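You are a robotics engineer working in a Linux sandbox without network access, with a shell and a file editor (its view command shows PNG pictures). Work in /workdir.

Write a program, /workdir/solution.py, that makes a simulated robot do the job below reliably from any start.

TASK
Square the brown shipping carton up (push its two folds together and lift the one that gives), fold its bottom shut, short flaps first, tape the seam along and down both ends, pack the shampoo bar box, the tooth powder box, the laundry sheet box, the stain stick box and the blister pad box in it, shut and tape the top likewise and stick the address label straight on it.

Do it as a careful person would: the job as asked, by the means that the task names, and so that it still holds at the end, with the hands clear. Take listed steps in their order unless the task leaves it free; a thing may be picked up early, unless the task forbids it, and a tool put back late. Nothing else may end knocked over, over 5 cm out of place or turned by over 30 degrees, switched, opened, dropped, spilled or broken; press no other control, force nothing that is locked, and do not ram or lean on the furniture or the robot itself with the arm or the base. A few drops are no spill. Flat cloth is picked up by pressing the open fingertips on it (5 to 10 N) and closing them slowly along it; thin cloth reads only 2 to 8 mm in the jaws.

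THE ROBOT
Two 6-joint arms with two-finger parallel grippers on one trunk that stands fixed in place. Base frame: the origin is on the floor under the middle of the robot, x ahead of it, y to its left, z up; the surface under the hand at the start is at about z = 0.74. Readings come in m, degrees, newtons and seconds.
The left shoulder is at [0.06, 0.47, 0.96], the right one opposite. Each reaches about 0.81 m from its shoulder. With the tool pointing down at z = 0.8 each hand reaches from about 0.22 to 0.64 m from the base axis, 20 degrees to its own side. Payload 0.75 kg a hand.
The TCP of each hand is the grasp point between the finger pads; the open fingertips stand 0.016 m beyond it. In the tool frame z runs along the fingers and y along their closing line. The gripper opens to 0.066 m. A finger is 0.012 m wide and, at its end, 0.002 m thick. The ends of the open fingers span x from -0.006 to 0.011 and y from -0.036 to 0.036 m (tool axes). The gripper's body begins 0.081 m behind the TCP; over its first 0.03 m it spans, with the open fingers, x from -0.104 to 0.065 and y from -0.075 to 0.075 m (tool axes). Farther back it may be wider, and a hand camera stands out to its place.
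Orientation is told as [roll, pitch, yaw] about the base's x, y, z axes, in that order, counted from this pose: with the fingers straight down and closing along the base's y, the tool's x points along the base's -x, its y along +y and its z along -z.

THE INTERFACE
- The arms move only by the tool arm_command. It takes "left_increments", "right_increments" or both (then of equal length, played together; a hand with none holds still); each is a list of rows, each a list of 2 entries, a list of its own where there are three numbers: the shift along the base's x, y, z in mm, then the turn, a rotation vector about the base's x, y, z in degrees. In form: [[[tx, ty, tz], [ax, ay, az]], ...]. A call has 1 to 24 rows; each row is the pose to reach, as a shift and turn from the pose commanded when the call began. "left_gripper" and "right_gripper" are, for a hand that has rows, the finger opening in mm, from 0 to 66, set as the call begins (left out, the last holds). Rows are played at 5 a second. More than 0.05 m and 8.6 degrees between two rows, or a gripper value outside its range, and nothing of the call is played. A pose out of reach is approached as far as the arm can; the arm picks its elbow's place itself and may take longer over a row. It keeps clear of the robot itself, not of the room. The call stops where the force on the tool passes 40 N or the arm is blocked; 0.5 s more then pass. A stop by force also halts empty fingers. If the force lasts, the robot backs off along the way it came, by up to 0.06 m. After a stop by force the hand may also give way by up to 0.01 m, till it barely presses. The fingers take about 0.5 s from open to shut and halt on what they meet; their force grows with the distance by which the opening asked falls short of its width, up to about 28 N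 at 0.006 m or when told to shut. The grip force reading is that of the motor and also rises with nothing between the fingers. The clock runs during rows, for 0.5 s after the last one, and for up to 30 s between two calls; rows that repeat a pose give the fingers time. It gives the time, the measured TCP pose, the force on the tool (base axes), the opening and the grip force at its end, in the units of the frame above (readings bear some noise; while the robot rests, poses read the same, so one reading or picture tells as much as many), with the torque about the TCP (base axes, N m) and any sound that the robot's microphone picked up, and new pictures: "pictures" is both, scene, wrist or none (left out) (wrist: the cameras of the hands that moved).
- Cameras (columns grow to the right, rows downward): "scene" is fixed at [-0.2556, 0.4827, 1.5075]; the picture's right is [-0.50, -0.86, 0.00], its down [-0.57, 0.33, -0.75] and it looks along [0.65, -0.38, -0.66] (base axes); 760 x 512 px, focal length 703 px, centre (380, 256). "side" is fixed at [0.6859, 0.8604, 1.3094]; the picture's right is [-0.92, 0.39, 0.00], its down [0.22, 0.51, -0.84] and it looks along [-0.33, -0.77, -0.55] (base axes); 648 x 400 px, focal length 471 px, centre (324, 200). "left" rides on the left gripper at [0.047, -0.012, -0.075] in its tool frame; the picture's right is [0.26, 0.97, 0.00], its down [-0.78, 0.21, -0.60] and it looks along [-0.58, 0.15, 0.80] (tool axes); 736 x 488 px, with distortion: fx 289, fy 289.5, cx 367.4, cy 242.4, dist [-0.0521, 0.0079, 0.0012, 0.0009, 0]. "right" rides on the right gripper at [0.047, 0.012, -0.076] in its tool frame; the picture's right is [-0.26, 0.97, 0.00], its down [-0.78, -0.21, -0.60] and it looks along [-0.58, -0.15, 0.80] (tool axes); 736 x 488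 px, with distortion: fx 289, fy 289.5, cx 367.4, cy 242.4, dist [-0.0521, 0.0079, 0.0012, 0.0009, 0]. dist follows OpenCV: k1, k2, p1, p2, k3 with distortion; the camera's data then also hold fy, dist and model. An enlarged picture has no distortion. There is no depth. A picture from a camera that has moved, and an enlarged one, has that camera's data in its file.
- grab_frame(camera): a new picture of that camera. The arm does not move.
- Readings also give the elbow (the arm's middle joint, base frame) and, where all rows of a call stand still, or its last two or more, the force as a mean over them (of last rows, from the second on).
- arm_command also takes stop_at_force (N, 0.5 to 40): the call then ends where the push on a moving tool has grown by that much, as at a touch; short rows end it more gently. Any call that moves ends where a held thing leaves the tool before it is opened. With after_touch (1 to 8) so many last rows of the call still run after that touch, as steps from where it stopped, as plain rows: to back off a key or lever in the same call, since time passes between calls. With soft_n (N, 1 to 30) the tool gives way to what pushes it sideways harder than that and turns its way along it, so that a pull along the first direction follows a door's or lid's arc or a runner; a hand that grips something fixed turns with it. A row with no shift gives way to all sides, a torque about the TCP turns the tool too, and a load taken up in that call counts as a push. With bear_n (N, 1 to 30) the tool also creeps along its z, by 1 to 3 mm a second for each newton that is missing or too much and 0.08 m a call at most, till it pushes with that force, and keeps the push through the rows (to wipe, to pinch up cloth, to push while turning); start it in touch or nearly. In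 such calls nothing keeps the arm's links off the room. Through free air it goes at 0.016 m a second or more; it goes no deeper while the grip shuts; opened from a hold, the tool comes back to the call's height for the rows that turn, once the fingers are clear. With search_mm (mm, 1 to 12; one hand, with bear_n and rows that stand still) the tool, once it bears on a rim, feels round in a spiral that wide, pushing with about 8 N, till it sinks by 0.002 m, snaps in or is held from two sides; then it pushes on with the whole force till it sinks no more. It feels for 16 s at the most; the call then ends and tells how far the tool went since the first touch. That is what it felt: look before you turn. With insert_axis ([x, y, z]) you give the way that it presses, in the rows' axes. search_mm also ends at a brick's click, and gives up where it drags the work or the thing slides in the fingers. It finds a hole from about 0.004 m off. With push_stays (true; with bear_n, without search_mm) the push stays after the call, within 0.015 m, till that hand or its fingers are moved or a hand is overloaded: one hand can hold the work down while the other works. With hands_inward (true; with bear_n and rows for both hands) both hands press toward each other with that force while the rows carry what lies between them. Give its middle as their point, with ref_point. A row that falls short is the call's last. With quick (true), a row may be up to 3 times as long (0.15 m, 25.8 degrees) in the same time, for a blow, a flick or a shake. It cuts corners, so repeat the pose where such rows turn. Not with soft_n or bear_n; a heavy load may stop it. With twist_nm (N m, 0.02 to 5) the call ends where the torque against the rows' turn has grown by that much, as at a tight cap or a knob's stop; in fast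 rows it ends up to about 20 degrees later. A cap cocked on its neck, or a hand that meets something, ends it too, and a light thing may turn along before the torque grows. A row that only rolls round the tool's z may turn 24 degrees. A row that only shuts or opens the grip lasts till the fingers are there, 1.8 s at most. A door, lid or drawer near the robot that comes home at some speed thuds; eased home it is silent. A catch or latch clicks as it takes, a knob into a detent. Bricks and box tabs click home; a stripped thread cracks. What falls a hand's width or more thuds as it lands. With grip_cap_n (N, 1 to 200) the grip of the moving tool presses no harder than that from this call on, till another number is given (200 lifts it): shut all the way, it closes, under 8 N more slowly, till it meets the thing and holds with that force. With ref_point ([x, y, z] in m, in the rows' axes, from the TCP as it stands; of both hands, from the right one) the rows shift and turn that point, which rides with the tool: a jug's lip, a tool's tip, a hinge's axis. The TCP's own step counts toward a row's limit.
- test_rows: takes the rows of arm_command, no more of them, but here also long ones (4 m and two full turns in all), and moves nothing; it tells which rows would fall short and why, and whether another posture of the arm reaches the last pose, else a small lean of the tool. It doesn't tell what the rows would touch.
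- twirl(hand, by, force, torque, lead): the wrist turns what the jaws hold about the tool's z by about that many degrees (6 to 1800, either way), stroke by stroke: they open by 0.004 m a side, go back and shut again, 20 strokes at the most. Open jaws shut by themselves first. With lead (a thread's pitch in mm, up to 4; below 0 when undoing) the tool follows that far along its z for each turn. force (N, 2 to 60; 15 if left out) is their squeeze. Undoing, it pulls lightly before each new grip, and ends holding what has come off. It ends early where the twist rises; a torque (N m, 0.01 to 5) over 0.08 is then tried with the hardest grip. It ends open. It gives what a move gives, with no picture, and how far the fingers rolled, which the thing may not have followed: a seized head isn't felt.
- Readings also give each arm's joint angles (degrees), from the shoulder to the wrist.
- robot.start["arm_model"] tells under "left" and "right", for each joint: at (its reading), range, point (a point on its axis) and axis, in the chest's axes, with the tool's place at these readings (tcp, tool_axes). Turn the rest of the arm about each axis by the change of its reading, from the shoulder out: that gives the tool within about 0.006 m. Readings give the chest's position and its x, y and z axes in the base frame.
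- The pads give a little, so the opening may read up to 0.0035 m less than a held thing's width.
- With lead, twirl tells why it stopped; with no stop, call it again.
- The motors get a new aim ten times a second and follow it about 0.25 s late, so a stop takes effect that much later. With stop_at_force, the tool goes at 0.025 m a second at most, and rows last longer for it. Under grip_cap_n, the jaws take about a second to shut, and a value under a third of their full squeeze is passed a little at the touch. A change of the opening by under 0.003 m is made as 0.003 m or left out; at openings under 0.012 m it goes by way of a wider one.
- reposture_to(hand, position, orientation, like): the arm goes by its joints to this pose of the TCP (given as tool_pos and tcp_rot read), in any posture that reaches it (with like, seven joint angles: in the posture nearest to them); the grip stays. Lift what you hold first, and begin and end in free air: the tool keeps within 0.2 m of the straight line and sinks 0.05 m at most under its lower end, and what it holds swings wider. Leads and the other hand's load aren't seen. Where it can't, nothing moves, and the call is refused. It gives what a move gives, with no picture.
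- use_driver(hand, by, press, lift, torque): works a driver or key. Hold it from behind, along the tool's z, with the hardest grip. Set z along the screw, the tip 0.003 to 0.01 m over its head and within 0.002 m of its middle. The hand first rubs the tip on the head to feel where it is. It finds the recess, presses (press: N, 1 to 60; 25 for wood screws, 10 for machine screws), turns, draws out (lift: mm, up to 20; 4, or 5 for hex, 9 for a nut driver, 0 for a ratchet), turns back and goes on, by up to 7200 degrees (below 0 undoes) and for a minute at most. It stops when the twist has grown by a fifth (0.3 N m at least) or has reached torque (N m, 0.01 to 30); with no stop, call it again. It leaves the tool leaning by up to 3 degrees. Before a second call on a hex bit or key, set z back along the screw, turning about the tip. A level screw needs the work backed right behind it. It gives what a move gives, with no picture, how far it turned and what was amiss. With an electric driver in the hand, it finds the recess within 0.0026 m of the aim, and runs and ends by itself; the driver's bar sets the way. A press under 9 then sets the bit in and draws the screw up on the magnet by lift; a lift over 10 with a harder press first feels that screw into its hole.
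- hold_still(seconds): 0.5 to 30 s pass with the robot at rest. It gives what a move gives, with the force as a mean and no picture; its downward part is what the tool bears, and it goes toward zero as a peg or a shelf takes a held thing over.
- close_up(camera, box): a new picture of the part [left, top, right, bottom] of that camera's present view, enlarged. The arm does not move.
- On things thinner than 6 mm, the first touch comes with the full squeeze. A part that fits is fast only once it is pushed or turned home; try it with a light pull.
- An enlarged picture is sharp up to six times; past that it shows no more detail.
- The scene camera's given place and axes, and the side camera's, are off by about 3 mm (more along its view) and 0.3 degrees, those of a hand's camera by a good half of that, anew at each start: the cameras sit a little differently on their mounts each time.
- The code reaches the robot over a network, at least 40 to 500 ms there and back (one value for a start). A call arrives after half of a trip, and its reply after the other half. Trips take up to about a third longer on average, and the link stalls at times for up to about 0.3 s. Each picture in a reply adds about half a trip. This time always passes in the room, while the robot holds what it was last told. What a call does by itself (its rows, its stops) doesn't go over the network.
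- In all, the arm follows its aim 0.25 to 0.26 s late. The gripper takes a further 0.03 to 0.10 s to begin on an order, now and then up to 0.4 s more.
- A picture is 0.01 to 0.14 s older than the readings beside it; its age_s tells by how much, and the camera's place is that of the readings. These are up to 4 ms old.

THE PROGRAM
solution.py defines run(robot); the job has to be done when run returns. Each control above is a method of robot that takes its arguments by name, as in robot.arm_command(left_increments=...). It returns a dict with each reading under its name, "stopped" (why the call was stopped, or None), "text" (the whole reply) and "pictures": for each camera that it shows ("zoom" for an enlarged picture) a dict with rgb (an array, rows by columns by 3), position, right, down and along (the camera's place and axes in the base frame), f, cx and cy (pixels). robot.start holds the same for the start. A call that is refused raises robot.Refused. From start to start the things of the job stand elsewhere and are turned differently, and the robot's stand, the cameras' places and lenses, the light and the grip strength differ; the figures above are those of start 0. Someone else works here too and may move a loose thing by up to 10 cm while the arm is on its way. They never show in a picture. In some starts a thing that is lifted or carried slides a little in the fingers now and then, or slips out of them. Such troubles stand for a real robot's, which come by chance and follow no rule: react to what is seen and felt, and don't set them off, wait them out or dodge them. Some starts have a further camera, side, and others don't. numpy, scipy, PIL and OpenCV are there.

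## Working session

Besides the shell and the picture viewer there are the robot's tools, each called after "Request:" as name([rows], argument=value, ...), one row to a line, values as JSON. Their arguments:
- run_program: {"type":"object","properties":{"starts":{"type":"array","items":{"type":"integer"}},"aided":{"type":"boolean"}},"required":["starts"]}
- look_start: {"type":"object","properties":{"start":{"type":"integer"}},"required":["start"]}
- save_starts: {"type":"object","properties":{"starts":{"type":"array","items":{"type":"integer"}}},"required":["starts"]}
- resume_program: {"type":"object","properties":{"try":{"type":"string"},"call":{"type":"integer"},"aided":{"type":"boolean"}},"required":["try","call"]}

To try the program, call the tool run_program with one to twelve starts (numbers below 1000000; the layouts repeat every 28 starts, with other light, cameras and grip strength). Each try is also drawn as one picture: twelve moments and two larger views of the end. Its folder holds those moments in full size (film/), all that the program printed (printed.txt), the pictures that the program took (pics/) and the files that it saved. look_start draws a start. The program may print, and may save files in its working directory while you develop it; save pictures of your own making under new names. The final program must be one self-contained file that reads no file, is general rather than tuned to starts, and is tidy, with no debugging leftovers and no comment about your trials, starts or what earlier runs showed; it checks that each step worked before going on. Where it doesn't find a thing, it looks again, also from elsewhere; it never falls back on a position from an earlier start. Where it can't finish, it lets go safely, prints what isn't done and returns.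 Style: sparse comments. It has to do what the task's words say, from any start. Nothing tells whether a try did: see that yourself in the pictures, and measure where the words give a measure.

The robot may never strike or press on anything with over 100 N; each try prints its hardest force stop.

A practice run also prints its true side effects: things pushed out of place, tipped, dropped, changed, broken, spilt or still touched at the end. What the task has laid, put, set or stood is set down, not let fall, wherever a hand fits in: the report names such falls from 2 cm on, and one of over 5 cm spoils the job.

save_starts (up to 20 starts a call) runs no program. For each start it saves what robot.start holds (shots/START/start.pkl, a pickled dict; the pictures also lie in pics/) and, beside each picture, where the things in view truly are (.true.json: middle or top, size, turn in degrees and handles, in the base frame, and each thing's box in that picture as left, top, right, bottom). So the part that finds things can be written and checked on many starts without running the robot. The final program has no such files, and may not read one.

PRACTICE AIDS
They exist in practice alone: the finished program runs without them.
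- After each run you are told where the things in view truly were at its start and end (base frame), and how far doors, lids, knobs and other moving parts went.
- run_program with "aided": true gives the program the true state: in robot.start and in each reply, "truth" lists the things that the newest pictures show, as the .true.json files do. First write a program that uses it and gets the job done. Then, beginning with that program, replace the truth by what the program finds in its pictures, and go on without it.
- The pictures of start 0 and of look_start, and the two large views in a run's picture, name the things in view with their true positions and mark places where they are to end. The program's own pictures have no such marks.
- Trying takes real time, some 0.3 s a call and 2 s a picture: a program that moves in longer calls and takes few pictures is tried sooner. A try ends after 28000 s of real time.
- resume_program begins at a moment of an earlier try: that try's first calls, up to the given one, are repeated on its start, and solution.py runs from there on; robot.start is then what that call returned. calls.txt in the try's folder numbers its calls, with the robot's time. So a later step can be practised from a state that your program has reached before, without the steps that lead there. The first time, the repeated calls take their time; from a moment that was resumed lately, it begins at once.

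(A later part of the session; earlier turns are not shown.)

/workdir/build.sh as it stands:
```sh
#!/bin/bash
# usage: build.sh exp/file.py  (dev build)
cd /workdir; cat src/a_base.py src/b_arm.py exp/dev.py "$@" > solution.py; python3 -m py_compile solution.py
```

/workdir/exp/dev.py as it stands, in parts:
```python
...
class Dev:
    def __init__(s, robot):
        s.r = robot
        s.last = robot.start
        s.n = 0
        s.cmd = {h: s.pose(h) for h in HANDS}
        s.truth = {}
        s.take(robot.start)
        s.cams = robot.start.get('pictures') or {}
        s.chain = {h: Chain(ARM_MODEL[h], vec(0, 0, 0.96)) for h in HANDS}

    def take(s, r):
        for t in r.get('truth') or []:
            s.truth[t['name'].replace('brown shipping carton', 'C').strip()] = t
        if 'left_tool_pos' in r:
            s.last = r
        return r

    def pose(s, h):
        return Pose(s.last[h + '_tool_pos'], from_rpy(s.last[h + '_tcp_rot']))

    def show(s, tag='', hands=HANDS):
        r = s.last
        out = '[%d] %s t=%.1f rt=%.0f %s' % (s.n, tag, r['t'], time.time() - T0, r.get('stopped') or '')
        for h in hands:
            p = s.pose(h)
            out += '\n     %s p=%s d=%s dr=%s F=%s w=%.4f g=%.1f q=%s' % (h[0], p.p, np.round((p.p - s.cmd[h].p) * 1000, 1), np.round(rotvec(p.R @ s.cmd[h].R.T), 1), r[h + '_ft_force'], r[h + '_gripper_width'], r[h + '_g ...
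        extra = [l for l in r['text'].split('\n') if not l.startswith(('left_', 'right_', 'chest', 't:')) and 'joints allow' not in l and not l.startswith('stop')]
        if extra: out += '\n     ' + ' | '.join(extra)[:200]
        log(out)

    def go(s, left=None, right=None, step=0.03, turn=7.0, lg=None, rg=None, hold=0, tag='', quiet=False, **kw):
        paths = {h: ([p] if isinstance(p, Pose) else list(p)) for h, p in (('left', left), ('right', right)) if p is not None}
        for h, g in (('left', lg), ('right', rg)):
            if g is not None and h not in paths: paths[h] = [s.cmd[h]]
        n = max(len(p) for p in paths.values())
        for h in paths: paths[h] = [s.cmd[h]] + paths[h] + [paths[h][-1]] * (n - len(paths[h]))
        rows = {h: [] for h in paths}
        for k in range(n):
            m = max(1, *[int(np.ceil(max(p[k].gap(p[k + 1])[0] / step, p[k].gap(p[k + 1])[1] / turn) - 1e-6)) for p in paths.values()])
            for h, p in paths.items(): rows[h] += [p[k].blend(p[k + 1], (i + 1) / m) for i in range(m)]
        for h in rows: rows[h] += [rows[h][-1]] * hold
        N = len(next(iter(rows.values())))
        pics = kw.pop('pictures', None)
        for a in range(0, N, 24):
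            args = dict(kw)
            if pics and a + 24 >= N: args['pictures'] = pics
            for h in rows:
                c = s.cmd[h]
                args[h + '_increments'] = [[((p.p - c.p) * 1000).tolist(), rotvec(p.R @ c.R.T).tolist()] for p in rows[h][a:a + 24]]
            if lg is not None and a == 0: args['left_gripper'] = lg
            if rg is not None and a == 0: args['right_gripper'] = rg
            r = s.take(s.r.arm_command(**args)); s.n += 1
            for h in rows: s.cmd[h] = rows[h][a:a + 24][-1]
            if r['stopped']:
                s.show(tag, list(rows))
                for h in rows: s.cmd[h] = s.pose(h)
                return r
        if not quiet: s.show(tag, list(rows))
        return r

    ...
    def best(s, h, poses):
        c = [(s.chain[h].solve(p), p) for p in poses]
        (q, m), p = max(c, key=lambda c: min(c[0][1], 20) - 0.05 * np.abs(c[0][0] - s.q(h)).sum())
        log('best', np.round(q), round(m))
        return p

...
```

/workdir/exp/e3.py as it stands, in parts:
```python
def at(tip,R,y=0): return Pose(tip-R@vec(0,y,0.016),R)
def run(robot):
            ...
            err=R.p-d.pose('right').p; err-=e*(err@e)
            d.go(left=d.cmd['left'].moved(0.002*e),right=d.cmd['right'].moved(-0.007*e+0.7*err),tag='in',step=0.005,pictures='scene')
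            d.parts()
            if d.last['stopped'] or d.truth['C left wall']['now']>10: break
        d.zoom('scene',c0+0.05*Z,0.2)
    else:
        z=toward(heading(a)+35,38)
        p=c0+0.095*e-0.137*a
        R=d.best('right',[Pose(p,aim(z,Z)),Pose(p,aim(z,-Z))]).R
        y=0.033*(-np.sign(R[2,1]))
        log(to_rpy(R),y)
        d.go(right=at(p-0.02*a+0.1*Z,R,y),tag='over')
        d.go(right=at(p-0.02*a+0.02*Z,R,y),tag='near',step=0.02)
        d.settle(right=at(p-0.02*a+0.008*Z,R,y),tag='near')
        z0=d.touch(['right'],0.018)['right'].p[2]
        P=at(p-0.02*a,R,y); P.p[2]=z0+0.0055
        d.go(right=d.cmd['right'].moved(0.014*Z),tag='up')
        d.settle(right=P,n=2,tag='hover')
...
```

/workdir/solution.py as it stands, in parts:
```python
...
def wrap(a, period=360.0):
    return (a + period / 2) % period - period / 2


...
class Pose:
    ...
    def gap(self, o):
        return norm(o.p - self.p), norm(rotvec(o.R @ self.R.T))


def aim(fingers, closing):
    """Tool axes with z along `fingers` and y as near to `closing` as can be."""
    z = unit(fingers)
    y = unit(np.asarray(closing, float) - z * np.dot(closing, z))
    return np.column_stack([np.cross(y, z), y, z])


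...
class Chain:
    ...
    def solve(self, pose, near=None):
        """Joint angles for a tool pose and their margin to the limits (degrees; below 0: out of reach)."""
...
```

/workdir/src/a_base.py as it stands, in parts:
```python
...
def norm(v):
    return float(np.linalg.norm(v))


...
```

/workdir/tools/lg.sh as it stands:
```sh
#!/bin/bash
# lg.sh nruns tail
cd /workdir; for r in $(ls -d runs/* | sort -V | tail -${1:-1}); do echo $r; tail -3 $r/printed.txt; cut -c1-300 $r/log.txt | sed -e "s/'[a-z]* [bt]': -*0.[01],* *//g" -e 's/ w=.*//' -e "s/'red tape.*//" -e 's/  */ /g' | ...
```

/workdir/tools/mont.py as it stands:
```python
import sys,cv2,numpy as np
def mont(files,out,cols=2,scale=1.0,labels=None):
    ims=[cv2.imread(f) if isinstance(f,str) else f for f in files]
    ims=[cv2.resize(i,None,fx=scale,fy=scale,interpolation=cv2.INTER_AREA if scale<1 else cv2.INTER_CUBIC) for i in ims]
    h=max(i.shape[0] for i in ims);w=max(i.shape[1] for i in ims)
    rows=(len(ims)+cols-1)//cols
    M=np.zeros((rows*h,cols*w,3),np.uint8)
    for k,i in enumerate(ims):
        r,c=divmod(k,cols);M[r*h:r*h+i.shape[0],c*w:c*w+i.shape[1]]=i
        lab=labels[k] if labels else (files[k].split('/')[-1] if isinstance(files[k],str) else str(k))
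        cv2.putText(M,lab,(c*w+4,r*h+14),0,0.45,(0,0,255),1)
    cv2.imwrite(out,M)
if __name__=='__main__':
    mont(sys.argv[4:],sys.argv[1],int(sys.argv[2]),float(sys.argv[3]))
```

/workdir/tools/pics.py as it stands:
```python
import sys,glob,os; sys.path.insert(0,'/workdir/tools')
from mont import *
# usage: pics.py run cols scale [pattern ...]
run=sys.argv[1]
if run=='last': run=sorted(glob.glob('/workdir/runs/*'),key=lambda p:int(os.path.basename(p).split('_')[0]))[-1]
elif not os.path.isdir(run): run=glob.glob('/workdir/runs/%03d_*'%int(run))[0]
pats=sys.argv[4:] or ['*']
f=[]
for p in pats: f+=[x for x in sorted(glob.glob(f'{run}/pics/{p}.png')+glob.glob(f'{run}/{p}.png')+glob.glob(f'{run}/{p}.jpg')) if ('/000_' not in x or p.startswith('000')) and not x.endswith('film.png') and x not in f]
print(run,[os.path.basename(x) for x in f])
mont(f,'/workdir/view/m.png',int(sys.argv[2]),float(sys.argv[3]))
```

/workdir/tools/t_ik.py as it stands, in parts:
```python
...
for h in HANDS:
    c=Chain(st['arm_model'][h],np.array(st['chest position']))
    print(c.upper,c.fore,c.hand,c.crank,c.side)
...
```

Request:
run_program(starts=[12,11], aided=true)

```text
start 12: the program ran to its end; ended at 24 s after 20 calls; force stops 0; side effects: wj carton right is still touched; wj carton back is still touched; wj carton left is still touched; picture: runs/010_start12/film.png
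truly, at the start (base frame, m): brown shipping carton middle [0.463, 0.098, 0.742], turned -92.0 degrees; shampoo bar box middle [0.571, 0.346, 0.757], turned -37.0 degrees; brown shipping carton inside top [0.418, 0.1, 0.828], turned -92.0 degrees; tooth powder box middle [0.416, 0.4, 0.758], turned -170.0 degrees; laundry sheet box middle [0.71, 0.352, 0.755], turned 110.0 degrees; stain stick box middle [0.655, 0.18, 0.756], turned 49.0 degrees; blister pad box middle [0.606, 0.454, 0.753], turned -45.0 degrees; address label middle [0.613, -0.43, 0.815], turned -90.0 degrees; brown shipping carton back bottom flap middle [0.362, -0.068, 0.752], turned to 0.0 degrees (shut 90.0, open 0.0); brown shipping carton back wall middle [0.456, -0.072, 0.752], turned to 178.0 degrees (shut 90.0, open 0.0); brown shipping carton front bottom flap middle [0.369, 0.102, 0.742], turned to 0.0 degrees (shut 90.0, open 0.0); brown shipping carton left bottom flap middle [0.375, 0.137, 0.749], turned to 0.0 degrees (shut 90.0, open 0.0); brown shipping carton back top flap middle [0.55, -0.076, 0.752], turned to 0.0 degrees (shut 90.0, open 0.0); brown shipping carton left wall middle [0.464, 0.133, 0.749], turned to 2.0 degrees (shut 90.0, open 0.0); brown shipping carton front top flap middle [0.557, 0.094, 0.742], turned to 0.0 degrees (shut 90.0, open 0.0); brown shipping carton left top flap middle [0.554, 0.129, 0.749], turned to 0.0 degrees (shut 90.0, open 0.0)
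truly, at the end (base frame, m): brown shipping carton middle [0.471, 0.17, 0.742], turned -90.0 degrees; shampoo bar box middle [0.571, 0.346, 0.757], turned -37.0 degrees; brown shipping carton inside top [0.426, 0.171, 0.829], turned -90.0 degrees; tooth powder box middle [0.416, 0.4, 0.758], turned -170.0 degrees; laundry sheet box middle [0.71, 0.352, 0.755], turned 110.0 degrees; stain stick box middle [0.655, 0.18, 0.756], turned 49.0 degrees; blister pad box middle [0.606, 0.454, 0.753], turned -45.0 degrees; address label middle [0.613, -0.43, 0.815], turned -90.0 degrees; brown shipping carton left wall middle [0.471, 0.206, 0.749], turned to 2.0 degrees (shut 90.0, open 0.0); brown shipping carton right wall middle [0.47, -0.035, 0.745], turned to 2.0 degrees (shut 90.0, open 0.0); brown shipping carton left bottom flap middle [0.381, 0.206, 0.749], turned to 0.0 degrees (shut 90.0, open 0.0); brown shipping carton left top flap middle [0.561, 0.205, 0.749], turned to 0.0 degrees (shut 90.0, open 0.0); brown shipping carton back wall middle [0.47, 0.001, 0.752], turned to 178.0 degrees (shut 90.0, open 0.0); brown shipping carton front bottom flap middle [0.377, 0.171, 0.742], turned to 0.0 degrees (shut 90.0, open 0.0); brown shipping carton front top flap middle [0.565, 0.17, 0.742], turned to 0.0 degrees (shut 90.0, open 0.0); brown shipping carton back top flap middle [0.564, 0.0, 0.752], turned to 0.0 degrees (shut 90.0, open 0.0)
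truly, parts that move: brown shipping carton back bottom flap turns from 90 (shut) to 0 (open) degrees: 0 at the start, 0 to 0 on the way, 0 at the end; brown shipping carton back wall turns from 90 (shut) to 0 (open) degrees: 178 at the start, 178 to 178 on the way, 178 at the end; brown shipping carton front bottom flap turns from 90 (shut) to 0 (open) degrees: 0 at the start, 0 to 0 on the way, 0 at the end; brown shipping carton left bottom flap turns from 90 (shut) to 0 (open) degrees: 0 at the start, 0 to 0 on the way, 0 at the end; brown shipping carton back top flap turns from 90 (shut) to 0 (open) degrees: 0 at the start, 0 to 0 on the way, 0 at the end; brown shipping carton left wall turns from 90 (shut) to 0 (open) degrees: 2 at the start, 2 to 2 on the way, 2 at the end; brown shipping carton front top flap turns from 90 (shut) to 0 (open) degrees: 0 at the start, 0 to 0 on the way, 0 at the end; brown shipping carton left top flap turns from 90 (shut) to 0 (open) degrees: 0 at the start, 0 to 0 on the way, 0 at the end

start 11: the program ran to its end; ended at 22 s after 17 calls; force stops 0; side effects: none; picture: runs/010_start11/film.png
truly, at the start (base frame, m): brown shipping carton middle [0.503, 0.155, 0.742], turned -90.0 degrees; shampoo bar box middle [0.362, 0.343, 0.757], turned 88.0 degrees; brown shipping carton inside top [0.458, 0.155, 0.828], turned -90.0 degrees; tooth powder box middle [0.376, 0.525, 0.758], turned -56.0 degrees; laundry sheet box middle [0.483, 0.38, 0.755], turned -88.0 degrees; stain stick box middle [0.604, 0.411, 0.756], turned 93.0 degrees; blister pad box middle [0.733, 0.414, 0.753], turned -45.0 degrees; address label middle [0.613, -0.38, 0.815], turned -90.0 degrees; brown shipping carton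 back bottom flap middle [0.409, -0.015, 0.752], turned to 0.0 degrees (shut 90.0, open 0.0); brown shipping carton right bottom flap middle [0.413, -0.05, 0.745], turned to -0.0 degrees (shut 90.0, open 0.0); brown shipping carton left bottom flap middle [0.413, 0.19, 0.749], turned to 0.0 degrees (shut 90.0, open 0.0); brown shipping carton back wall middle [0.503, -0.015, 0.752], turned to 178.0 degrees (shut 90.0, open 0.0); brown shipping carton front bottom flap middle [0.409, 0.155, 0.742], turned to 0.0 degrees (shut 90.0, open 0.0); brown shipping carton left wall middle [0.503, 0.19, 0.749], turned to 2.0 degrees (shut 90.0, open 0.0); brown shipping carton back top flap middle [0.597, -0.015, 0.752], turned to 0.0 degrees (shut 90.0, open 0.0); red tape gun middle [0.517, -0.241, 0.769], turned 10.0 degrees
truly, at the end (base frame, m): brown shipping carton middle [0.503, 0.155, 0.742], turned -90.0 degrees; shampoo bar box middle [0.362, 0.343, 0.757], turned 88.0 degrees; brown shipping carton inside top [0.458, 0.155, 0.828], turned -90.0 degrees; tooth powder box middle [0.376, 0.525, 0.758], turned -56.0 degrees; laundry sheet box middle [0.483, 0.38, 0.755], turned -88.0 degrees; stain stick box middle [0.604, 0.411, 0.756], turned 93.0 degrees; blister pad box middle [0.733, 0.414, 0.753], turned -45.0 degrees; address label middle [0.613, -0.38, 0.815], turned -90.0 degrees; brown shipping carton back bottom flap middle [0.409, -0.015, 0.752], turned to 0.0 degrees (shut 90.0, open 0.0); brown shipping carton front bottom flap middle [0.409, 0.155, 0.742], turned to 0.0 degrees (shut 90.0, open 0.0); brown shipping carton back wall middle [0.503, -0.015, 0.752], turned to 178.0 degrees (shut 90.0, open 0.0); brown shipping carton left bottom flap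 middle [0.413, 0.19, 0.749], turned to 0.0 degrees (shut 90.0, open 0.0); brown shipping carton right bottom flap middle [0.413, -0.05, 0.745], turned to -0.0 degrees (shut 90.0, open 0.0); brown shipping carton left wall middle [0.503, 0.19, 0.749], turned to 2.0 degrees (shut 90.0, open 0.0); brown shipping carton back top flap middle [0.597, -0.015, 0.752], turned to 0.0 degrees (shut 90.0, open 0.0); brown shipping carton front top flap middle [0.597, 0.155, 0.742], turned to 0.0 degrees (shut 90.0, open 0.0)
truly, parts that move: brown shipping carton back bottom flap turns from 90 (shut) to 0 (open) degrees: 0 at the start, 0 to 0 on the way, 0 at the end; brown shipping carton right bottom flap turns from 90 (shut) to 0 (open) degrees: -0 at the start, -0 to -0 on the way, -0 at the end; brown shipping carton left bottom flap turns from 90 (shut) to 0 (open) degrees: 0 at the start, 0 to 0 on the way, 0 at the end; brown shipping carton back wall turns from 90 (shut) to 0 (open) degrees: 178 at the start, 178 to 178 on the way, 178 at the end; brown shipping carton front bottom flap turns from 90 (shut) to 0 (open) degrees: 0 at the start, 0 to 0 on the way, 0 at the end; brown shipping carton left wall turns from 90 (shut) to 0 (open) degrees: 2 at the start, 2 to 2 on the way, 2 at the end; brown shipping carton back top flap turns from 90 (shut) to 0 (open) degrees: 0 at the start, 0 to 0 on the way, 0 at the end; brown shipping carton front top flap turns from 90 (shut) to 0 (open) degrees: 0 at the start, 0 to 0 on the way, 0 at the end
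```

```bash
cd /workdir; tools/lg.sh 2 26 | grep -v '^\[';  python3 tools/pics.py runs/010_start11 3 0.7 '*zoom' '*right' 
```

```text
runs/010_start11
 right hand out of reach, approached as far as the arm can: row 3 (row 3: joint 6 at its end (1 is at the shoulder); short by 0.005 m and 3.0 degrees)
 parts: {'back wall': 178.0, 'left wall': 2.0, } {'C': ([0.503, 0.155, 0.742], -90.0, 0), 
 r p=[0.3638 0.0655 0.8595] d=[-13. -8. 140.5] dr=[-20.6 9.6 4.6] F=[-1.2, -0.2, -2.4]
 right hand out of reach, approached as far as the arm can: row 2 (row 2: joint 6 at its end (1 is at the shoulder); short by 0.004 m and 1.0 degrees)
 parts: {'back wall': 178.0, 'left wall': 2.0, } {'C': ([0.503, 0.155, 0.742], -90.0, 0), 
 r p=[0.3731 0.067 0.867 ] d=[-25.2 -5.5 150.3] dr=[-21.9 10.4 4.6] F=[-1.1, -4.7, -0.5]
 right hand out of reach, approached as far as the arm can: row 3 (row 3: joint 6 at its end (1 is at the shoulder); short by 0.004 m and 1.0 degrees)
 parts: {'back wall': 178.0, 'left wall': 2.0, } {'C': ([0.503, 0.155, 0.742], -90.0, 0), 
 r p=[0.3934 0.0675 0.8665] d=[-28.1 -2.4 159.6] dr=[-22.4 10.7 4.7] F=[-3.1, -6.7, 2.3]
 right hand out of reach, approached as far as the arm can: row 6 (row 6: joint 6 at its end (1 is at the shoulder); short by 0.004 m and 1.0 degrees)
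 parts: {'back wall': 178.0, 'left wall': 2.0, } {'C': ([0.503, 0.155, 0.742], -90.0, 0), 
 r p=[0.4076 0.0641 0.858 ] d=[-27.8 -2.7 160.4] dr=[-22.7 11.2 4.8] F=[-4.4, -6.3, 4.7]
 parts: {'back wall': 178.0, 'left wall': 2.0, } {'C': ([0.503, 0.155, 0.742], -90.0, 0), 
 r p=[0.4181 0.0657 0.8573] d=[-28. -1.4 160.5] dr=[-22.3 11. 4.9] F=[-3.4, -6.6, 1.9]
 parts: {'back wall': 178.0, 'left wall': 2.0, } {'C': ([0.503, 0.155, 0.742], -90.0, 0), 
 r p=[0.4291 0.064 0.8561] d=[-28.3 -1.8 159.4] dr=[-22. 10.6 4.9] F=[-3.9, -7.3, 3.2]
 parts: {'back wall': 178.0, 'left wall': 2.0, } {'C': ([0.503, 0.155, 0.742], -90.0, 0), 
 r p=[0.4407 0.064 0.8569] d=[-27.9 -2.3 159.1] dr=[-22. 10.8 5. ] F=[-4.5, -7.9, 3.1]
 parts: {'back wall': 178.0, 'left wall': 2.0, } {'C': ([0.503, 0.155, 0.742], -90.0, 0), 
runs/010_start12
 r p=[ 0.4566 -0.125 0.7533] d=[-2.1 -6.4 5. ] dr=[ 0.5 0.4 -0.7] F=[-7.9, -7.2, 7.0]
 parts: {'back wall': 178.0, 'left wall': 2.0} {'C': ([0.467, 0.17, 0.742], -92.0, 0), 
 l p=[0.4695 0.2941 0.7551] d=[-0.2 7.2 7.4] dr=[ 0.1 -0.5 0.4] F=[-9.7, 6.3, 17.6]
 r p=[ 0.461 -0.1247 0.7534] d=[ 3. -13.2 5.7] dr=[ 0.4 0.4 -1.5] F=[-7.6, -10.9, 8.3]
 parts: {'back wall': 178.0, 'left wall': 2.0} {'C': ([0.468, 0.17, 0.742], -91.0, 0), 
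 l p=[0.4697 0.2941 0.755 ] d=[0. 9.2 7.3] dr=[ 0.2 -0.4 0.4] F=[-14.7, 8.8, 21.3]
 r p=[ 0.4635 -0.1242 0.7533] d=[ 9.3 -19.8 6.2] dr=[ 0.4 0.2 -2. ] F=[-7.2, -12.2, 11.6]
 parts: {'back wall': 178.0, 'left wall': 2.0} {'C': ([0.469, 0.17, 0.742], -91.0, 0), 
 l p=[0.4698 0.2942 0.755 ] d=[ 0.2 11.3 7.3] dr=[ 0.3 -0.3 0.6] F=[-13.9, 10.3, 19.1]
 r p=[ 0.4669 -0.1239 0.7534] d=[ 18.2 -26.7 6.9] dr=[ 0.4 -0.3 -3. ] F=[-4.2, -14.4, 13.0]
 parts: {'back wall': 178.0, 'left wall': 2.0} {'C': ([0.47, 0.17, 0.742], -91.0, 0), 
 l p=[0.4699 0.2943 0.7549] d=[ 0.4 13.4 7.2] dr=[ 0.4 -0.2 0.8] F=[-14.8, 10.2, 19.3]
 r p=[ 0.4695 -0.1234 0.7537] d=[ 28.7 -33.5 7.9] dr=[ 0.7 -0.5 -4.4] F=[4.2, -12.5, 11.6]
 parts: {'back wall': 178.0, 'left wall': 2.0} {'C': ([0.471, 0.17, 0.742], -90.0, 0), 
 l p=[0.47 0.2944 0.7549] d=[ 0.5 15.5 7.2] dr=[ 0.4 -0.1 1. ] F=[-13.2, 10.7, 20.4]
 r p=[ 0.4693 -0.1232 0.754 ] d=[ 38.2 -40.6 9.1] dr=[ 0.6 -0.8 -5.8] F=[4.5, -16.2, 13.3]
 parts: {'back wall': 178.0, 'left wall': 2.0} {'C': ([0.471, 0.17, 0.742], -90.0, 0), 
 l p=[0.4703 0.2948 0.7549] d=[ 0.9 17.9 7.2] dr=[ 0.6 -0. 1. ] F=[-16.9, 13.6, 21.7]
 r p=[ 0.4691 -0.1229 0.7542] d=[ 47.6 -47.7 10.3] dr=[ 0.7 -1.2 -6.9] F=[6.0, -18.9, 15.3]
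 parts: {'back wall': 178.0, 'left wall': 2.0} {'C': ([0.471, 0.17, 0.742], -90.0, 0), 
runs/010_start11 ['018_zoom.png', '009_right.png', '011_right.png', '013_right.png', '015_right.png', '017_right.png']
```

View /workdir/view/m.png

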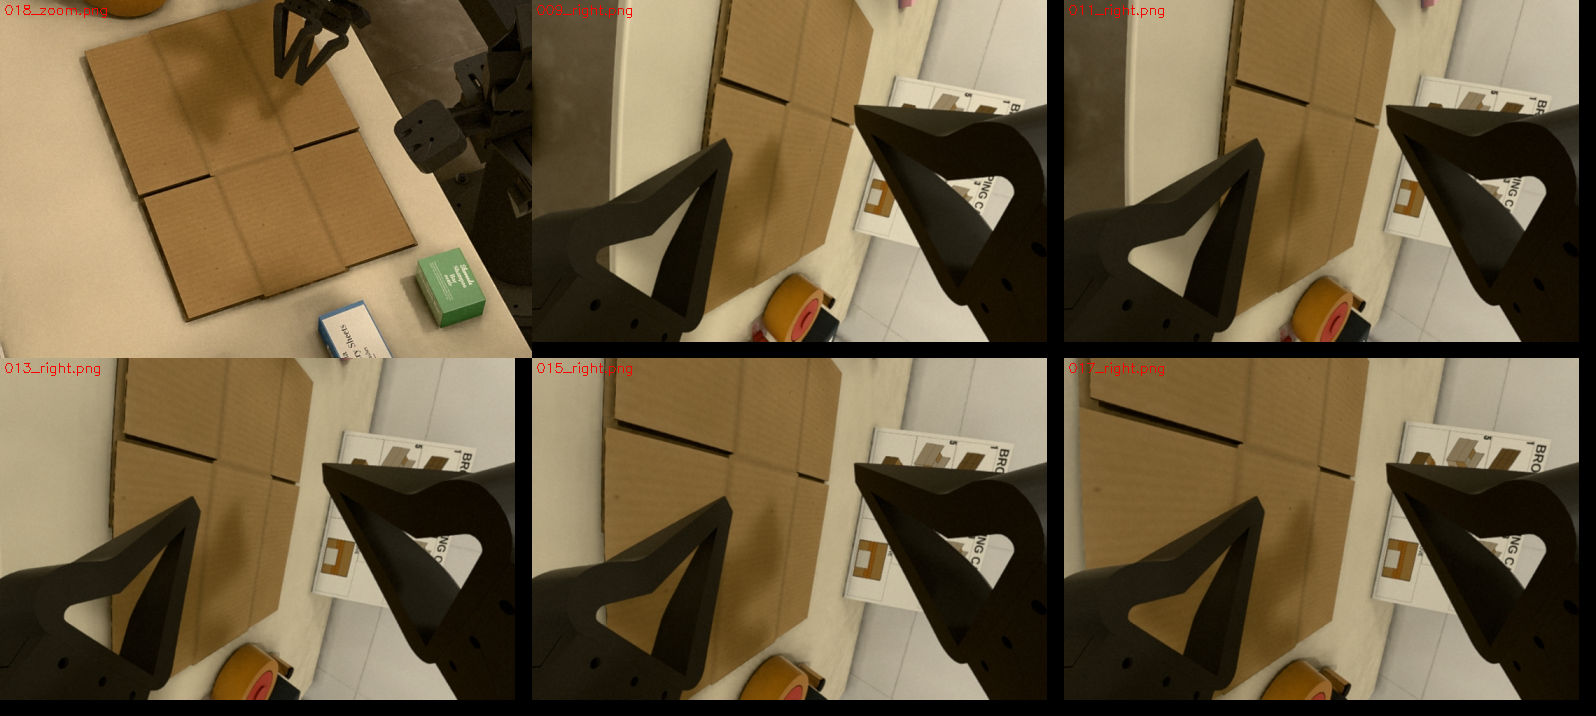

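```bash
cd /workdir; cat > tools/mock.py <<'E'
"""Kinematic dry run of solution.py: python3 tools/mock.py START"""
import sys,pickle,json,glob,os,numpy as np
src=open('/workdir/solution.py').read()
os.makedirs('/tmp/mock',exist_ok=True); os.chdir('/tmp/mock')
G={'__name__':'sol'}; exec(compile(src,'solution.py','exec'),G)
Pose,Chain,from_rpy,to_rpy,from_rotvec,HANDS=[G[k] for k in 'Pose Chain from_rpy to_rpy from_rotvec HANDS'.split()]
class Mock:
    class Refused(Exception): pass
    def __init__(s,n):
        s.start=pickle.load(open(f'/workdir/shots/{n}/start.pkl','rb'))
        th={}
        for f in glob.glob(f'/workdir/shots/{n}/pics/*.true.json'):
            for t in json.load(open(f))['things']: th[t['name']]=t
        if os.path.exists('/workdir/tools/guns.json'):
            g=json.load(open('/workdir/tools/guns.json')).get(str(n))
            if g: th['red tape gun']=g
        s.start['truth']=list(th.values())
        s.ch={h:Chain(s.start['arm_model'][h],np.array([0,0,.96])) for h in HANDS}
        s.q={h:s.ch[h].at.copy() for h in HANDS}; s.p={h:s.ch[h].tool for h in HANDS}
        s.w={h:0.066 for h in HANDS}; s.t=0; s.n=0
    def reply(s,pics=False):
        r=dict(s.start); r['t']=s.t; r['text']=''
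        for h in HANDS:
            r[h+'_tool_pos']=s.p[h].p.tolist(); r[h+'_tcp_rot']=to_rpy(s.p[h].R).tolist(); r[h+'_joint angles']=np.insert(s.q[h],2,0).tolist(); r[h+'_gripper_width']=s.w[h]
        r['pictures']=dict(s.start['pictures'],zoom=s.start['pictures']['scene'])
        return r
    def check(s,h,p,q,m,k):
        msg=[]
        if m<1: msg.append('limit %.0f q=%s'%(m,np.round(q)))
        if np.abs(q-s.q[h]).max()>25: msg.append('jump %s->%s'%(np.round(s.q[h]),np.round(q)))
        body=p@np.array([[x,y,z] for x,z in((-0.03,-0.081),(0.03,-0.081),(0.03,-0.13),(-0.03,-0.13)) for y in(-0.075,0.075)]+[[-0.104,y,z] for y in(-0.03,0.03) for z in(-0.081,-0.13)]+[[0.065,0,-0.081],[0.04,0,-0.2],[-0.04,0,-0.2],[0,0.04,-0.2],[0,-0.04,-0.2]])
        if body[:,2].min()<0.745: msg.append('table %.3f'%body[:,2].min())
        if ((body[:,0]<0.22)&(body[:,2]<0.845)).any(): msg.append('platform')
        if msg and (s.n,h) not in s.said: s.said.add((s.n,h)); print('call',s.n,'row',k,h,msg)
    said=set()
    def arm_command(s,**a):
        s.n+=1
        for h in HANDS:
            rows=a.get(h+'_increments')
            if rows is None: continue
            assert 1<=len(rows)<=24
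            c=s.p[h]
            for k,(d,r) in enumerate(rows):
                p=Pose(c.p+np.array(d)/1000,from_rotvec(r)@c.R)
                g=s.p[h].gap(p)
                assert a.get('quick') or (g[0]<0.0501 and g[1]<24.1),(s.n,g)
                q,m=s.ch[h].solve(p,s.q[h]); s.check(h,p,q,m,k); s.q[h]=q; s.p[h]=p
            if a.get(h+'_gripper') is not None: s.w[h]=a[h+'_gripper']/1000
            n=len(rows)
        s.t+=0.2*n+0.7
        return s.reply()
    def reposture_to(s,hand,position,orientation,like=None):
        s.n+=1; p=Pose(position,from_rpy(orientation))
        q,m=s.ch[hand].solve(p,None if like is None else np.delete(like,2)); s.q[hand]=q; s.check(hand,p,q,m,0); s.p[hand]=p; s.t+=3
        return s.reply()
    def grab_frame(s,**a): s.n+=1; return s.reply()
    def close_up(s,**a): s.n+=1; return s.reply()
    def hold_still(s,seconds): s.n+=1; s.t+=seconds; return s.reply()
for n in sys.argv[1:]:
    m=Mock(int(n)); m.said=set(); G['run'](m); print('start',n,'calls',m.n,'t %.0f'%m.t)
E
cat >> exp/dev.py <<'E'

    def jump(s, h, poses, tag='jump', flip=None):
        """joint-space move to the best of the poses"""
        c = []
        for p in ([poses] if isinstance(poses, Pose) else poses):
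            q, m = s.chain[h].solve(p)
            q2 = q.copy(); q2[3] = wrap(q[3] + 180); q2[5] = wrap(q[5] + 180); q2[4] = -q[4]
            for k in (q, q2):
                k, m = s.chain[h].solve(p, k)
                if flip is None or flip == (k[4] < 0): c.append((min(m, 30) - 0.05 * np.abs(k - s.q(h)).sum(), m, k, p))
        _, m, q, p = max(c, key=lambda c: c[0])
        s.take(s.r.reposture_to(hand=h, position=p.p.tolist(), orientation=to_rpy(p.R).tolist(), like=np.insert(q, 2, 0).tolist())); s.n += 1
        s.cmd[h] = p
        s.show(tag + ' margin %d' % m, [h])
        return p
E
python3 - <<'E'
s=open('/workdir/exp/e3.py').read()
s=s.replace("""        R=d.best('right',[Pose(p,aim(z,Z)),Pose(p,aim(z,-Z))]).R
""","""        R=d.jump('right',[Pose(p+0.18*Z,aim(z,Z)),Pose(p+0.18*Z,aim(z,-Z))],flip=False).R
""")
open('/workdir/exp/e3.py','w').write(s)
E
./build.sh exp/e3.py; python3 tools/mock.py 11; head -12 /tmp/mock/log.txt
```

```text
call 3 row 2 right ['platform']
call 4 row 0 right ['platform']
call 5 row 0 right ['platform']
call 6 row 0 right ['platform']
call 7 row 0 right ['platform']
call 8 row 0 right ['platform']
call 10 row 0 right ['platform']
call 11 row 0 right ['platform']
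call 12 row 0 right ['platform']
start 11 calls 18 t 21
09:33:39
[1] jump margin 38 t=3.0 rt=0 
     r p=[0.366 0.06  0.92 ] d=[0. 0. 0.] dr=[-0. -0.  0.] F=[0.5, -1.1, 0.4] w=0.0660 g=0.1 q=[ 68  32  86 -61  29 -10]
     
[-52.   0. 125.] 0.033
[2] over t=4.1 rt=0 
     r p=[0.3523 0.0644 0.8759] d=[0. 0. 0.] dr=[-0. -0.  0.] F=[0.5, -1.1, 0.4] w=0.0660 g=0.1 q=[ 70  36  88 -72  28   3]
     
[3] near t=5.6 rt=0 
     r p=[0.3523 0.0644 0.7959] d=[0. 0. 0.] dr=[-0. -0.  0.] F=[0.5, -1.1, 0.4] w=0.0660 g=0.1 q=[ 70  46  88 -90  27  24]
     
[4] near t=6.5 rt=0 
```

```bash
cd /workdir; cat > tools/tri.py <<'E'
import json,numpy as np
def cam(f): return {k:np.array(v) if isinstance(v,list) else v for k,v in json.load(open(f)).items()}
def ray(c,u,v):
    d=c['along']+c['right']*(u-c['cx'])/c['f']+c['down']*(v-c['cy'])/c['f']; return c['position'],d/np.linalg.norm(d)
def onz(c,u,v,z):
    o,d=ray(c,u,v); return o+d*(z-o[2])/d[2]
def tri(*rs):
    A=sum(np.eye(3)-np.outer(d,d) for o,d in rs); b=sum((np.eye(3)-np.outer(d,d))@o for o,d in rs); return np.linalg.solve(A,b)
np.set_printoptions(precision=4,suppress=True)
E
python3 - <<'E'
import sys; sys.path.insert(0,'tools')
from tri import *
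c8=cam('shots/8/pics/000_scene.json'); c3=cam('shots/3/pics/000_scene.json'); c10=cam('shots/10/pics/000_scene.json');c1=cam('shots/1/pics/000_scene.json')
r8=ray(c8,281,75); r10=ray(c10,(1101-608)/0.8,(1467-1230)/0.8); r1=ray(c1,(944-608)/0.8,377/0.8)
print('platform corner',tri(r8,r10,r1),tri(r8,r1))
# gun geometry, start 8
z=cam('runs/004_start8/pics/001_zoom.json')
T=0.798
g=np.array([0.471,-0.243,0]); a=np.radians(-3); R=np.array([[np.cos(a),np.sin(a),0],[-np.sin(a),np.cos(a),0],[0,0,1]])
def G(z,u,v,h): return R@(onz(z,u,v,h)-g)
for n,u,v,h in [('hub',481,192,T),('roll L',364,197,0.793),('roll R',597,197,0.793),('roll top',477,90,0.793),('roll bot',484,308,0.793),('roller',728,309,0.794),('rollerL',702,309,0.794),('rollerR',755,309,0.794),('blade',695,257,0.794),('bladeroot',679,281,0.794),
  ('h end top',76,261,0.785),('h end bot',75,305,0.785),('h front top',355,246,0.785),('h front bot',358,291,0.785),('plate',313,216,0.743),('plate2',321,327,0.743),('plate3',610,339,0.743),('plate4',690,354,0.743)]:
    print(n,G(z,u,v,h))
E
```

```text
platform corner [0.1765 0.595  0.8459] [0.1776 0.6035 0.8353]
hub [0.0358 0.0106 0.798 ]
roll L [-0.018   0.0132  0.793 ]
roll R [0.0902 0.0072 0.793 ]
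roll top [0.0413 0.0646 0.793 ]
roll bot [ 0.031  -0.0428  0.793 ]
roller [ 0.1405 -0.0497  0.794 ]
rollerL [ 0.1288 -0.049   0.794 ]
rollerR [ 0.1526 -0.0504  0.794 ]
blade [ 0.1301 -0.0246  0.794 ]
bladeroot [ 0.1208 -0.0355  0.794 ]
h end top [-0.1527 -0.0075  0.785 ]
h end bot [-0.1535 -0.0284  0.785 ]
h front top [-0.0236 -0.0074  0.785 ]
h front bot [-0.0242 -0.0289  0.785 ]
plate [-0.0388  0.025   0.743 ]
plate2 [-0.0395 -0.0308  0.743 ]
plate3 [ 0.0963 -0.0441  0.743 ]
plate4 [ 0.1328 -0.0533  0.743 ]
```

Request:
run_program(starts=[11], aided=true)

```text
start 11: the program ran to its end; ended at 24 s after 18 calls; force stops 0; side effects: wj carton back bottom is still touched; picture: runs/011_start11/film.png
truly, at the start (base frame, m): brown shipping carton middle [0.503, 0.155, 0.742], turned -90.0 degrees; shampoo bar box middle [0.362, 0.343, 0.757], turned 88.0 degrees; brown shipping carton inside top [0.458, 0.155, 0.828], turned -90.0 degrees; tooth powder box middle [0.376, 0.525, 0.758], turned -56.0 degrees; laundry sheet box middle [0.483, 0.38, 0.755], turned -88.0 degrees; stain stick box middle [0.604, 0.411, 0.756], turned 93.0 degrees; blister pad box middle [0.733, 0.414, 0.753], turned -45.0 degrees; address label middle [0.613, -0.38, 0.815], turned -90.0 degrees; brown shipping carton back bottom flap middle [0.409, -0.015, 0.752], turned to 0.0 degrees (shut 90.0, open 0.0); brown shipping carton right bottom flap middle [0.413, -0.05, 0.745], turned to -0.0 degrees (shut 90.0, open 0.0); brown shipping carton left bottom flap middle [0.413, 0.19, 0.749], turned to 0.0 degrees (shut 90.0, open 0.0); brown shipping carton back wall middle [0.503, -0.015, 0.752], turned to 178.0 degrees (shut 90.0, open 0.0); brown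 shipping carton front bottom flap middle [0.409, 0.155, 0.742], turned to 0.0 degrees (shut 90.0, open 0.0); brown shipping carton left wall middle [0.503, 0.19, 0.749], turned to 2.0 degrees (shut 90.0, open 0.0); brown shipping carton back top flap middle [0.597, -0.015, 0.752], turned to 0.0 degrees (shut 90.0, open 0.0); red tape gun middle [0.517, -0.241, 0.769], turned 10.0 degrees
truly, at the end (base frame, m): brown shipping carton middle [0.57, 0.148, 0.742], turned -93.0 degrees; shampoo bar box middle [0.362, 0.343, 0.757], turned 88.0 degrees; brown shipping carton inside top [0.525, 0.15, 0.828], turned -93.0 degrees; tooth powder box middle [0.376, 0.525, 0.758], turned -56.0 degrees; laundry sheet box middle [0.483, 0.38, 0.755], turned -88.0 degrees; stain stick box middle [0.604, 0.411, 0.756], turned 93.0 degrees; blister pad box middle [0.733, 0.414, 0.753], turned -45.0 degrees; address label middle [0.613, -0.38, 0.815], turned -90.0 degrees; brown shipping carton back bottom flap middle [0.466, -0.016, 0.751], turned to 0.5 degrees (shut 90.0, open 0.0); brown shipping carton front bottom flap middle [0.476, 0.153, 0.742], turned to 0.0 degrees (shut 90.0, open 0.0); brown shipping carton left bottom flap middle [0.482, 0.188, 0.749], turned to 0.0 degrees (shut 90.0, open 0.0); brown shipping carton right bottom flap middle [0.468, -0.052, 0.745], turned to -0.1 degrees (shut 90.0, open 0.0); brown shipping carton back wall middle [0.56, -0.022, 0.752], turned to 178.0 degrees (shut 90.0, open 0.0); brown shipping carton left wall middle [0.572, 0.183, 0.749], turned to 2.0 degrees (shut 90.0, open 0.0); brown shipping carton back top flap middle [0.653, -0.028, 0.752], turned to 0.0 degrees (shut 90.0, open 0.0); brown shipping carton front top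 flap middle [0.664, 0.142, 0.742], turned to 0.1 degrees (shut 90.0, open 0.0)
truly, parts that move: brown shipping carton back bottom flap turns from 90 (shut) to 0 (open) degrees: 0 at the start, -0.2 to 1 on the way, 0.5 at the end; brown shipping carton right bottom flap turns from 90 (shut) to 0 (open) degrees: -0 at the start, -0.5 to -0 on the way, -0.1 at the end; brown shipping carton left bottom flap turns from 90 (shut) to 0 (open) degrees: 0 at the start, 0 to 0 on the way, 0 at the end; brown shipping carton back wall turns from 90 (shut) to 0 (open) degrees: 178 at the start, 178 to 178 on the way, 178 at the end; brown shipping carton front bottom flap turns from 90 (shut) to 0 (open) degrees: 0 at the start, 0 to 0 on the way, 0 at the end; brown shipping carton left wall turns from 90 (shut) to 0 (open) degrees: 2 at the start, 2 to 2 on the way, 2 at the end; brown shipping carton back top flap turns from 90 (shut) to 0 (open) degrees: 0 at the start, 0 to 0 on the way, 0 at the end; brown shipping carton front top flap turns from 90 (shut) to 0 (open) degrees: 0 at the start, 0 to 0.1 on the way, 0.1 at the end
```

```bash
cd /workdir; tools/lg.sh 1 60 | grep -v -e '^\[' -e '^ *$';  python3 tools/pics.py last 3 0.7 '*zoom' '*right' 
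```

```text
runs/011_start11
09:34:53
 r p=[0.3656 0.0572 0.8967] d=[ -0.4 -2.8 -23.3] dr=[-2.1 0.9 -0.3] F=[3.5, 10.4, -4.1]
 r p=[0.3518 0.0631 0.8712] d=[-0.5 -1.3 -4.7] dr=[-0.5 0.2 -0.4] F=[0.4, 2.0, 2.7]
 r p=[0.3499 0.0599 0.7893] d=[-2.4 -4.5 -6.6] dr=[-0.9 0.3 -0.3] F=[-1.0, -3.6, 3.4]
 r p=[0.3494 0.065 0.7816] d=[-5.3 -3.9 -8.8] dr=[-1.2 0.6 0.2] F=[-3.0, -6.1, 4.7]
 r p=[0.3514 0.0709 0.779 ] d=[-3.3 2. 6.6] dr=[-0.4 -0.6 0.9] F=[-7.7, -14.5, 19.1]
 r p=[0.3513 0.0701 0.7792] d=[-3.4 1.2 -7.2] dr=[-0.3 0.2 0.2] F=[1.4, 4.9, 2.1]
 r p=[0.3498 0.0654 0.7791] d=[ -5.9 2.1 -12.6] dr=[-0.6 0.4 0.7] F=[2.5, 7.9, -2.5]
 r p=[0.3502 0.0623 0.7792] d=[ -8.1 0. -17.9] dr=[-1.3 0.8 0.7] F=[2.3, 6.1, -3.0]
 r p=[0.3688 0.0558 0.7822] d=[ -2.6 -8.6 -20.2] dr=[-2.1 0.8 -0.1] F=[-2.1, -3.2, -1.8]
 parts: {'back wall': 178.0, 'left wall': 2.0, } {'C': ([0.503, 0.155, 0.742], -90.0, 0), 
 r p=[0.3742 0.0682 0.7945] d=[ -2.7 -4.8 -10.2] dr=[-1.1 0.6 -0.2] F=[-3.7, -6.5, 4.7]
 parts: {'back b': -0.2, 'back wall': 178.0, 'left wall': 2.0, } {'C': ([0.505, 0.156, 0.742], -90.0, 0), 
 r p=[0.3821 0.0698 0.7917] d=[-5.9 0.5 -3. ] dr=[-0.7 0.1 0.5] F=[-4.9, -6.5, 6.9]
 parts: {'back b': 0.5, 'back wall': 178.0, 'left wall': 2.0, } {'C': ([0.507, 0.156, 0.742], -91.0, 0), 
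 r p=[0.388 0.0728 0.7915] d=[-14.2 8.9 4. ] dr=[ 0.1 -0.4 1.5] F=[-5.6, -5.4, 10.3]
 parts: {'back b': 0.5, 'back wall': 178.0, 'left wall': 2.0, } {'C': ([0.513, 0.159, 0.742], -91.0, 0), 
 r p=[0.3994 0.0727 0.7908] d=[-22.1 17.2 10.3] dr=[ 1. -0.5 2.6] F=[-7.7, -5.1, 14.1]
 parts: {'back b': 0.5, 'back wall': 178.0, 'left wall': 2.0, } {'C': ([0.524, 0.16, 0.742], -90.0, 0), 
 r p=[0.4175 0.0703 0.7906] d=[-22.9 23.1 16.4] dr=[ 1.6 -0.8 2.9] F=[-8.3, -4.2, 16.9]
 parts: {'back b': 0.6, 'back wall': 178.0, 'left wall': 2.0, 'right b': -0.2} {'C': ([0.539, 0.16, 0.742], -89.0, 0), 
 r p=[0.4268 0.0693 0.7902] d=[-25.5 28. 22.1] dr=[ 1.9 -1.2 3.4] F=[-11.3, -6.7, 22.1]
 parts: {'back b': 0.8, 'back wall': 178.0, 'left wall': 2.0, 'right b': -0.3} {'C': ([0.547, 0.161, 0.742], -88.0, 0), 
 r p=[0.441 0.0683 0.7899] d=[-24.8 31.8 27.5] dr=[ 2.2 -1.5 3.4] F=[-11.1, -5.5, 23.6]
 parts: {'back b': 1.0, 'back wall': 178.0, 'left wall': 2.0, 'right b': -0.5} {'C': ([0.569, 0.147, 0.742], -94.0, 0), 
/workdir/runs/011_start11 ['019_zoom.png', '010_right.png', '012_right.png', '014_right.png', '016_right.png', '018_right.png']
```

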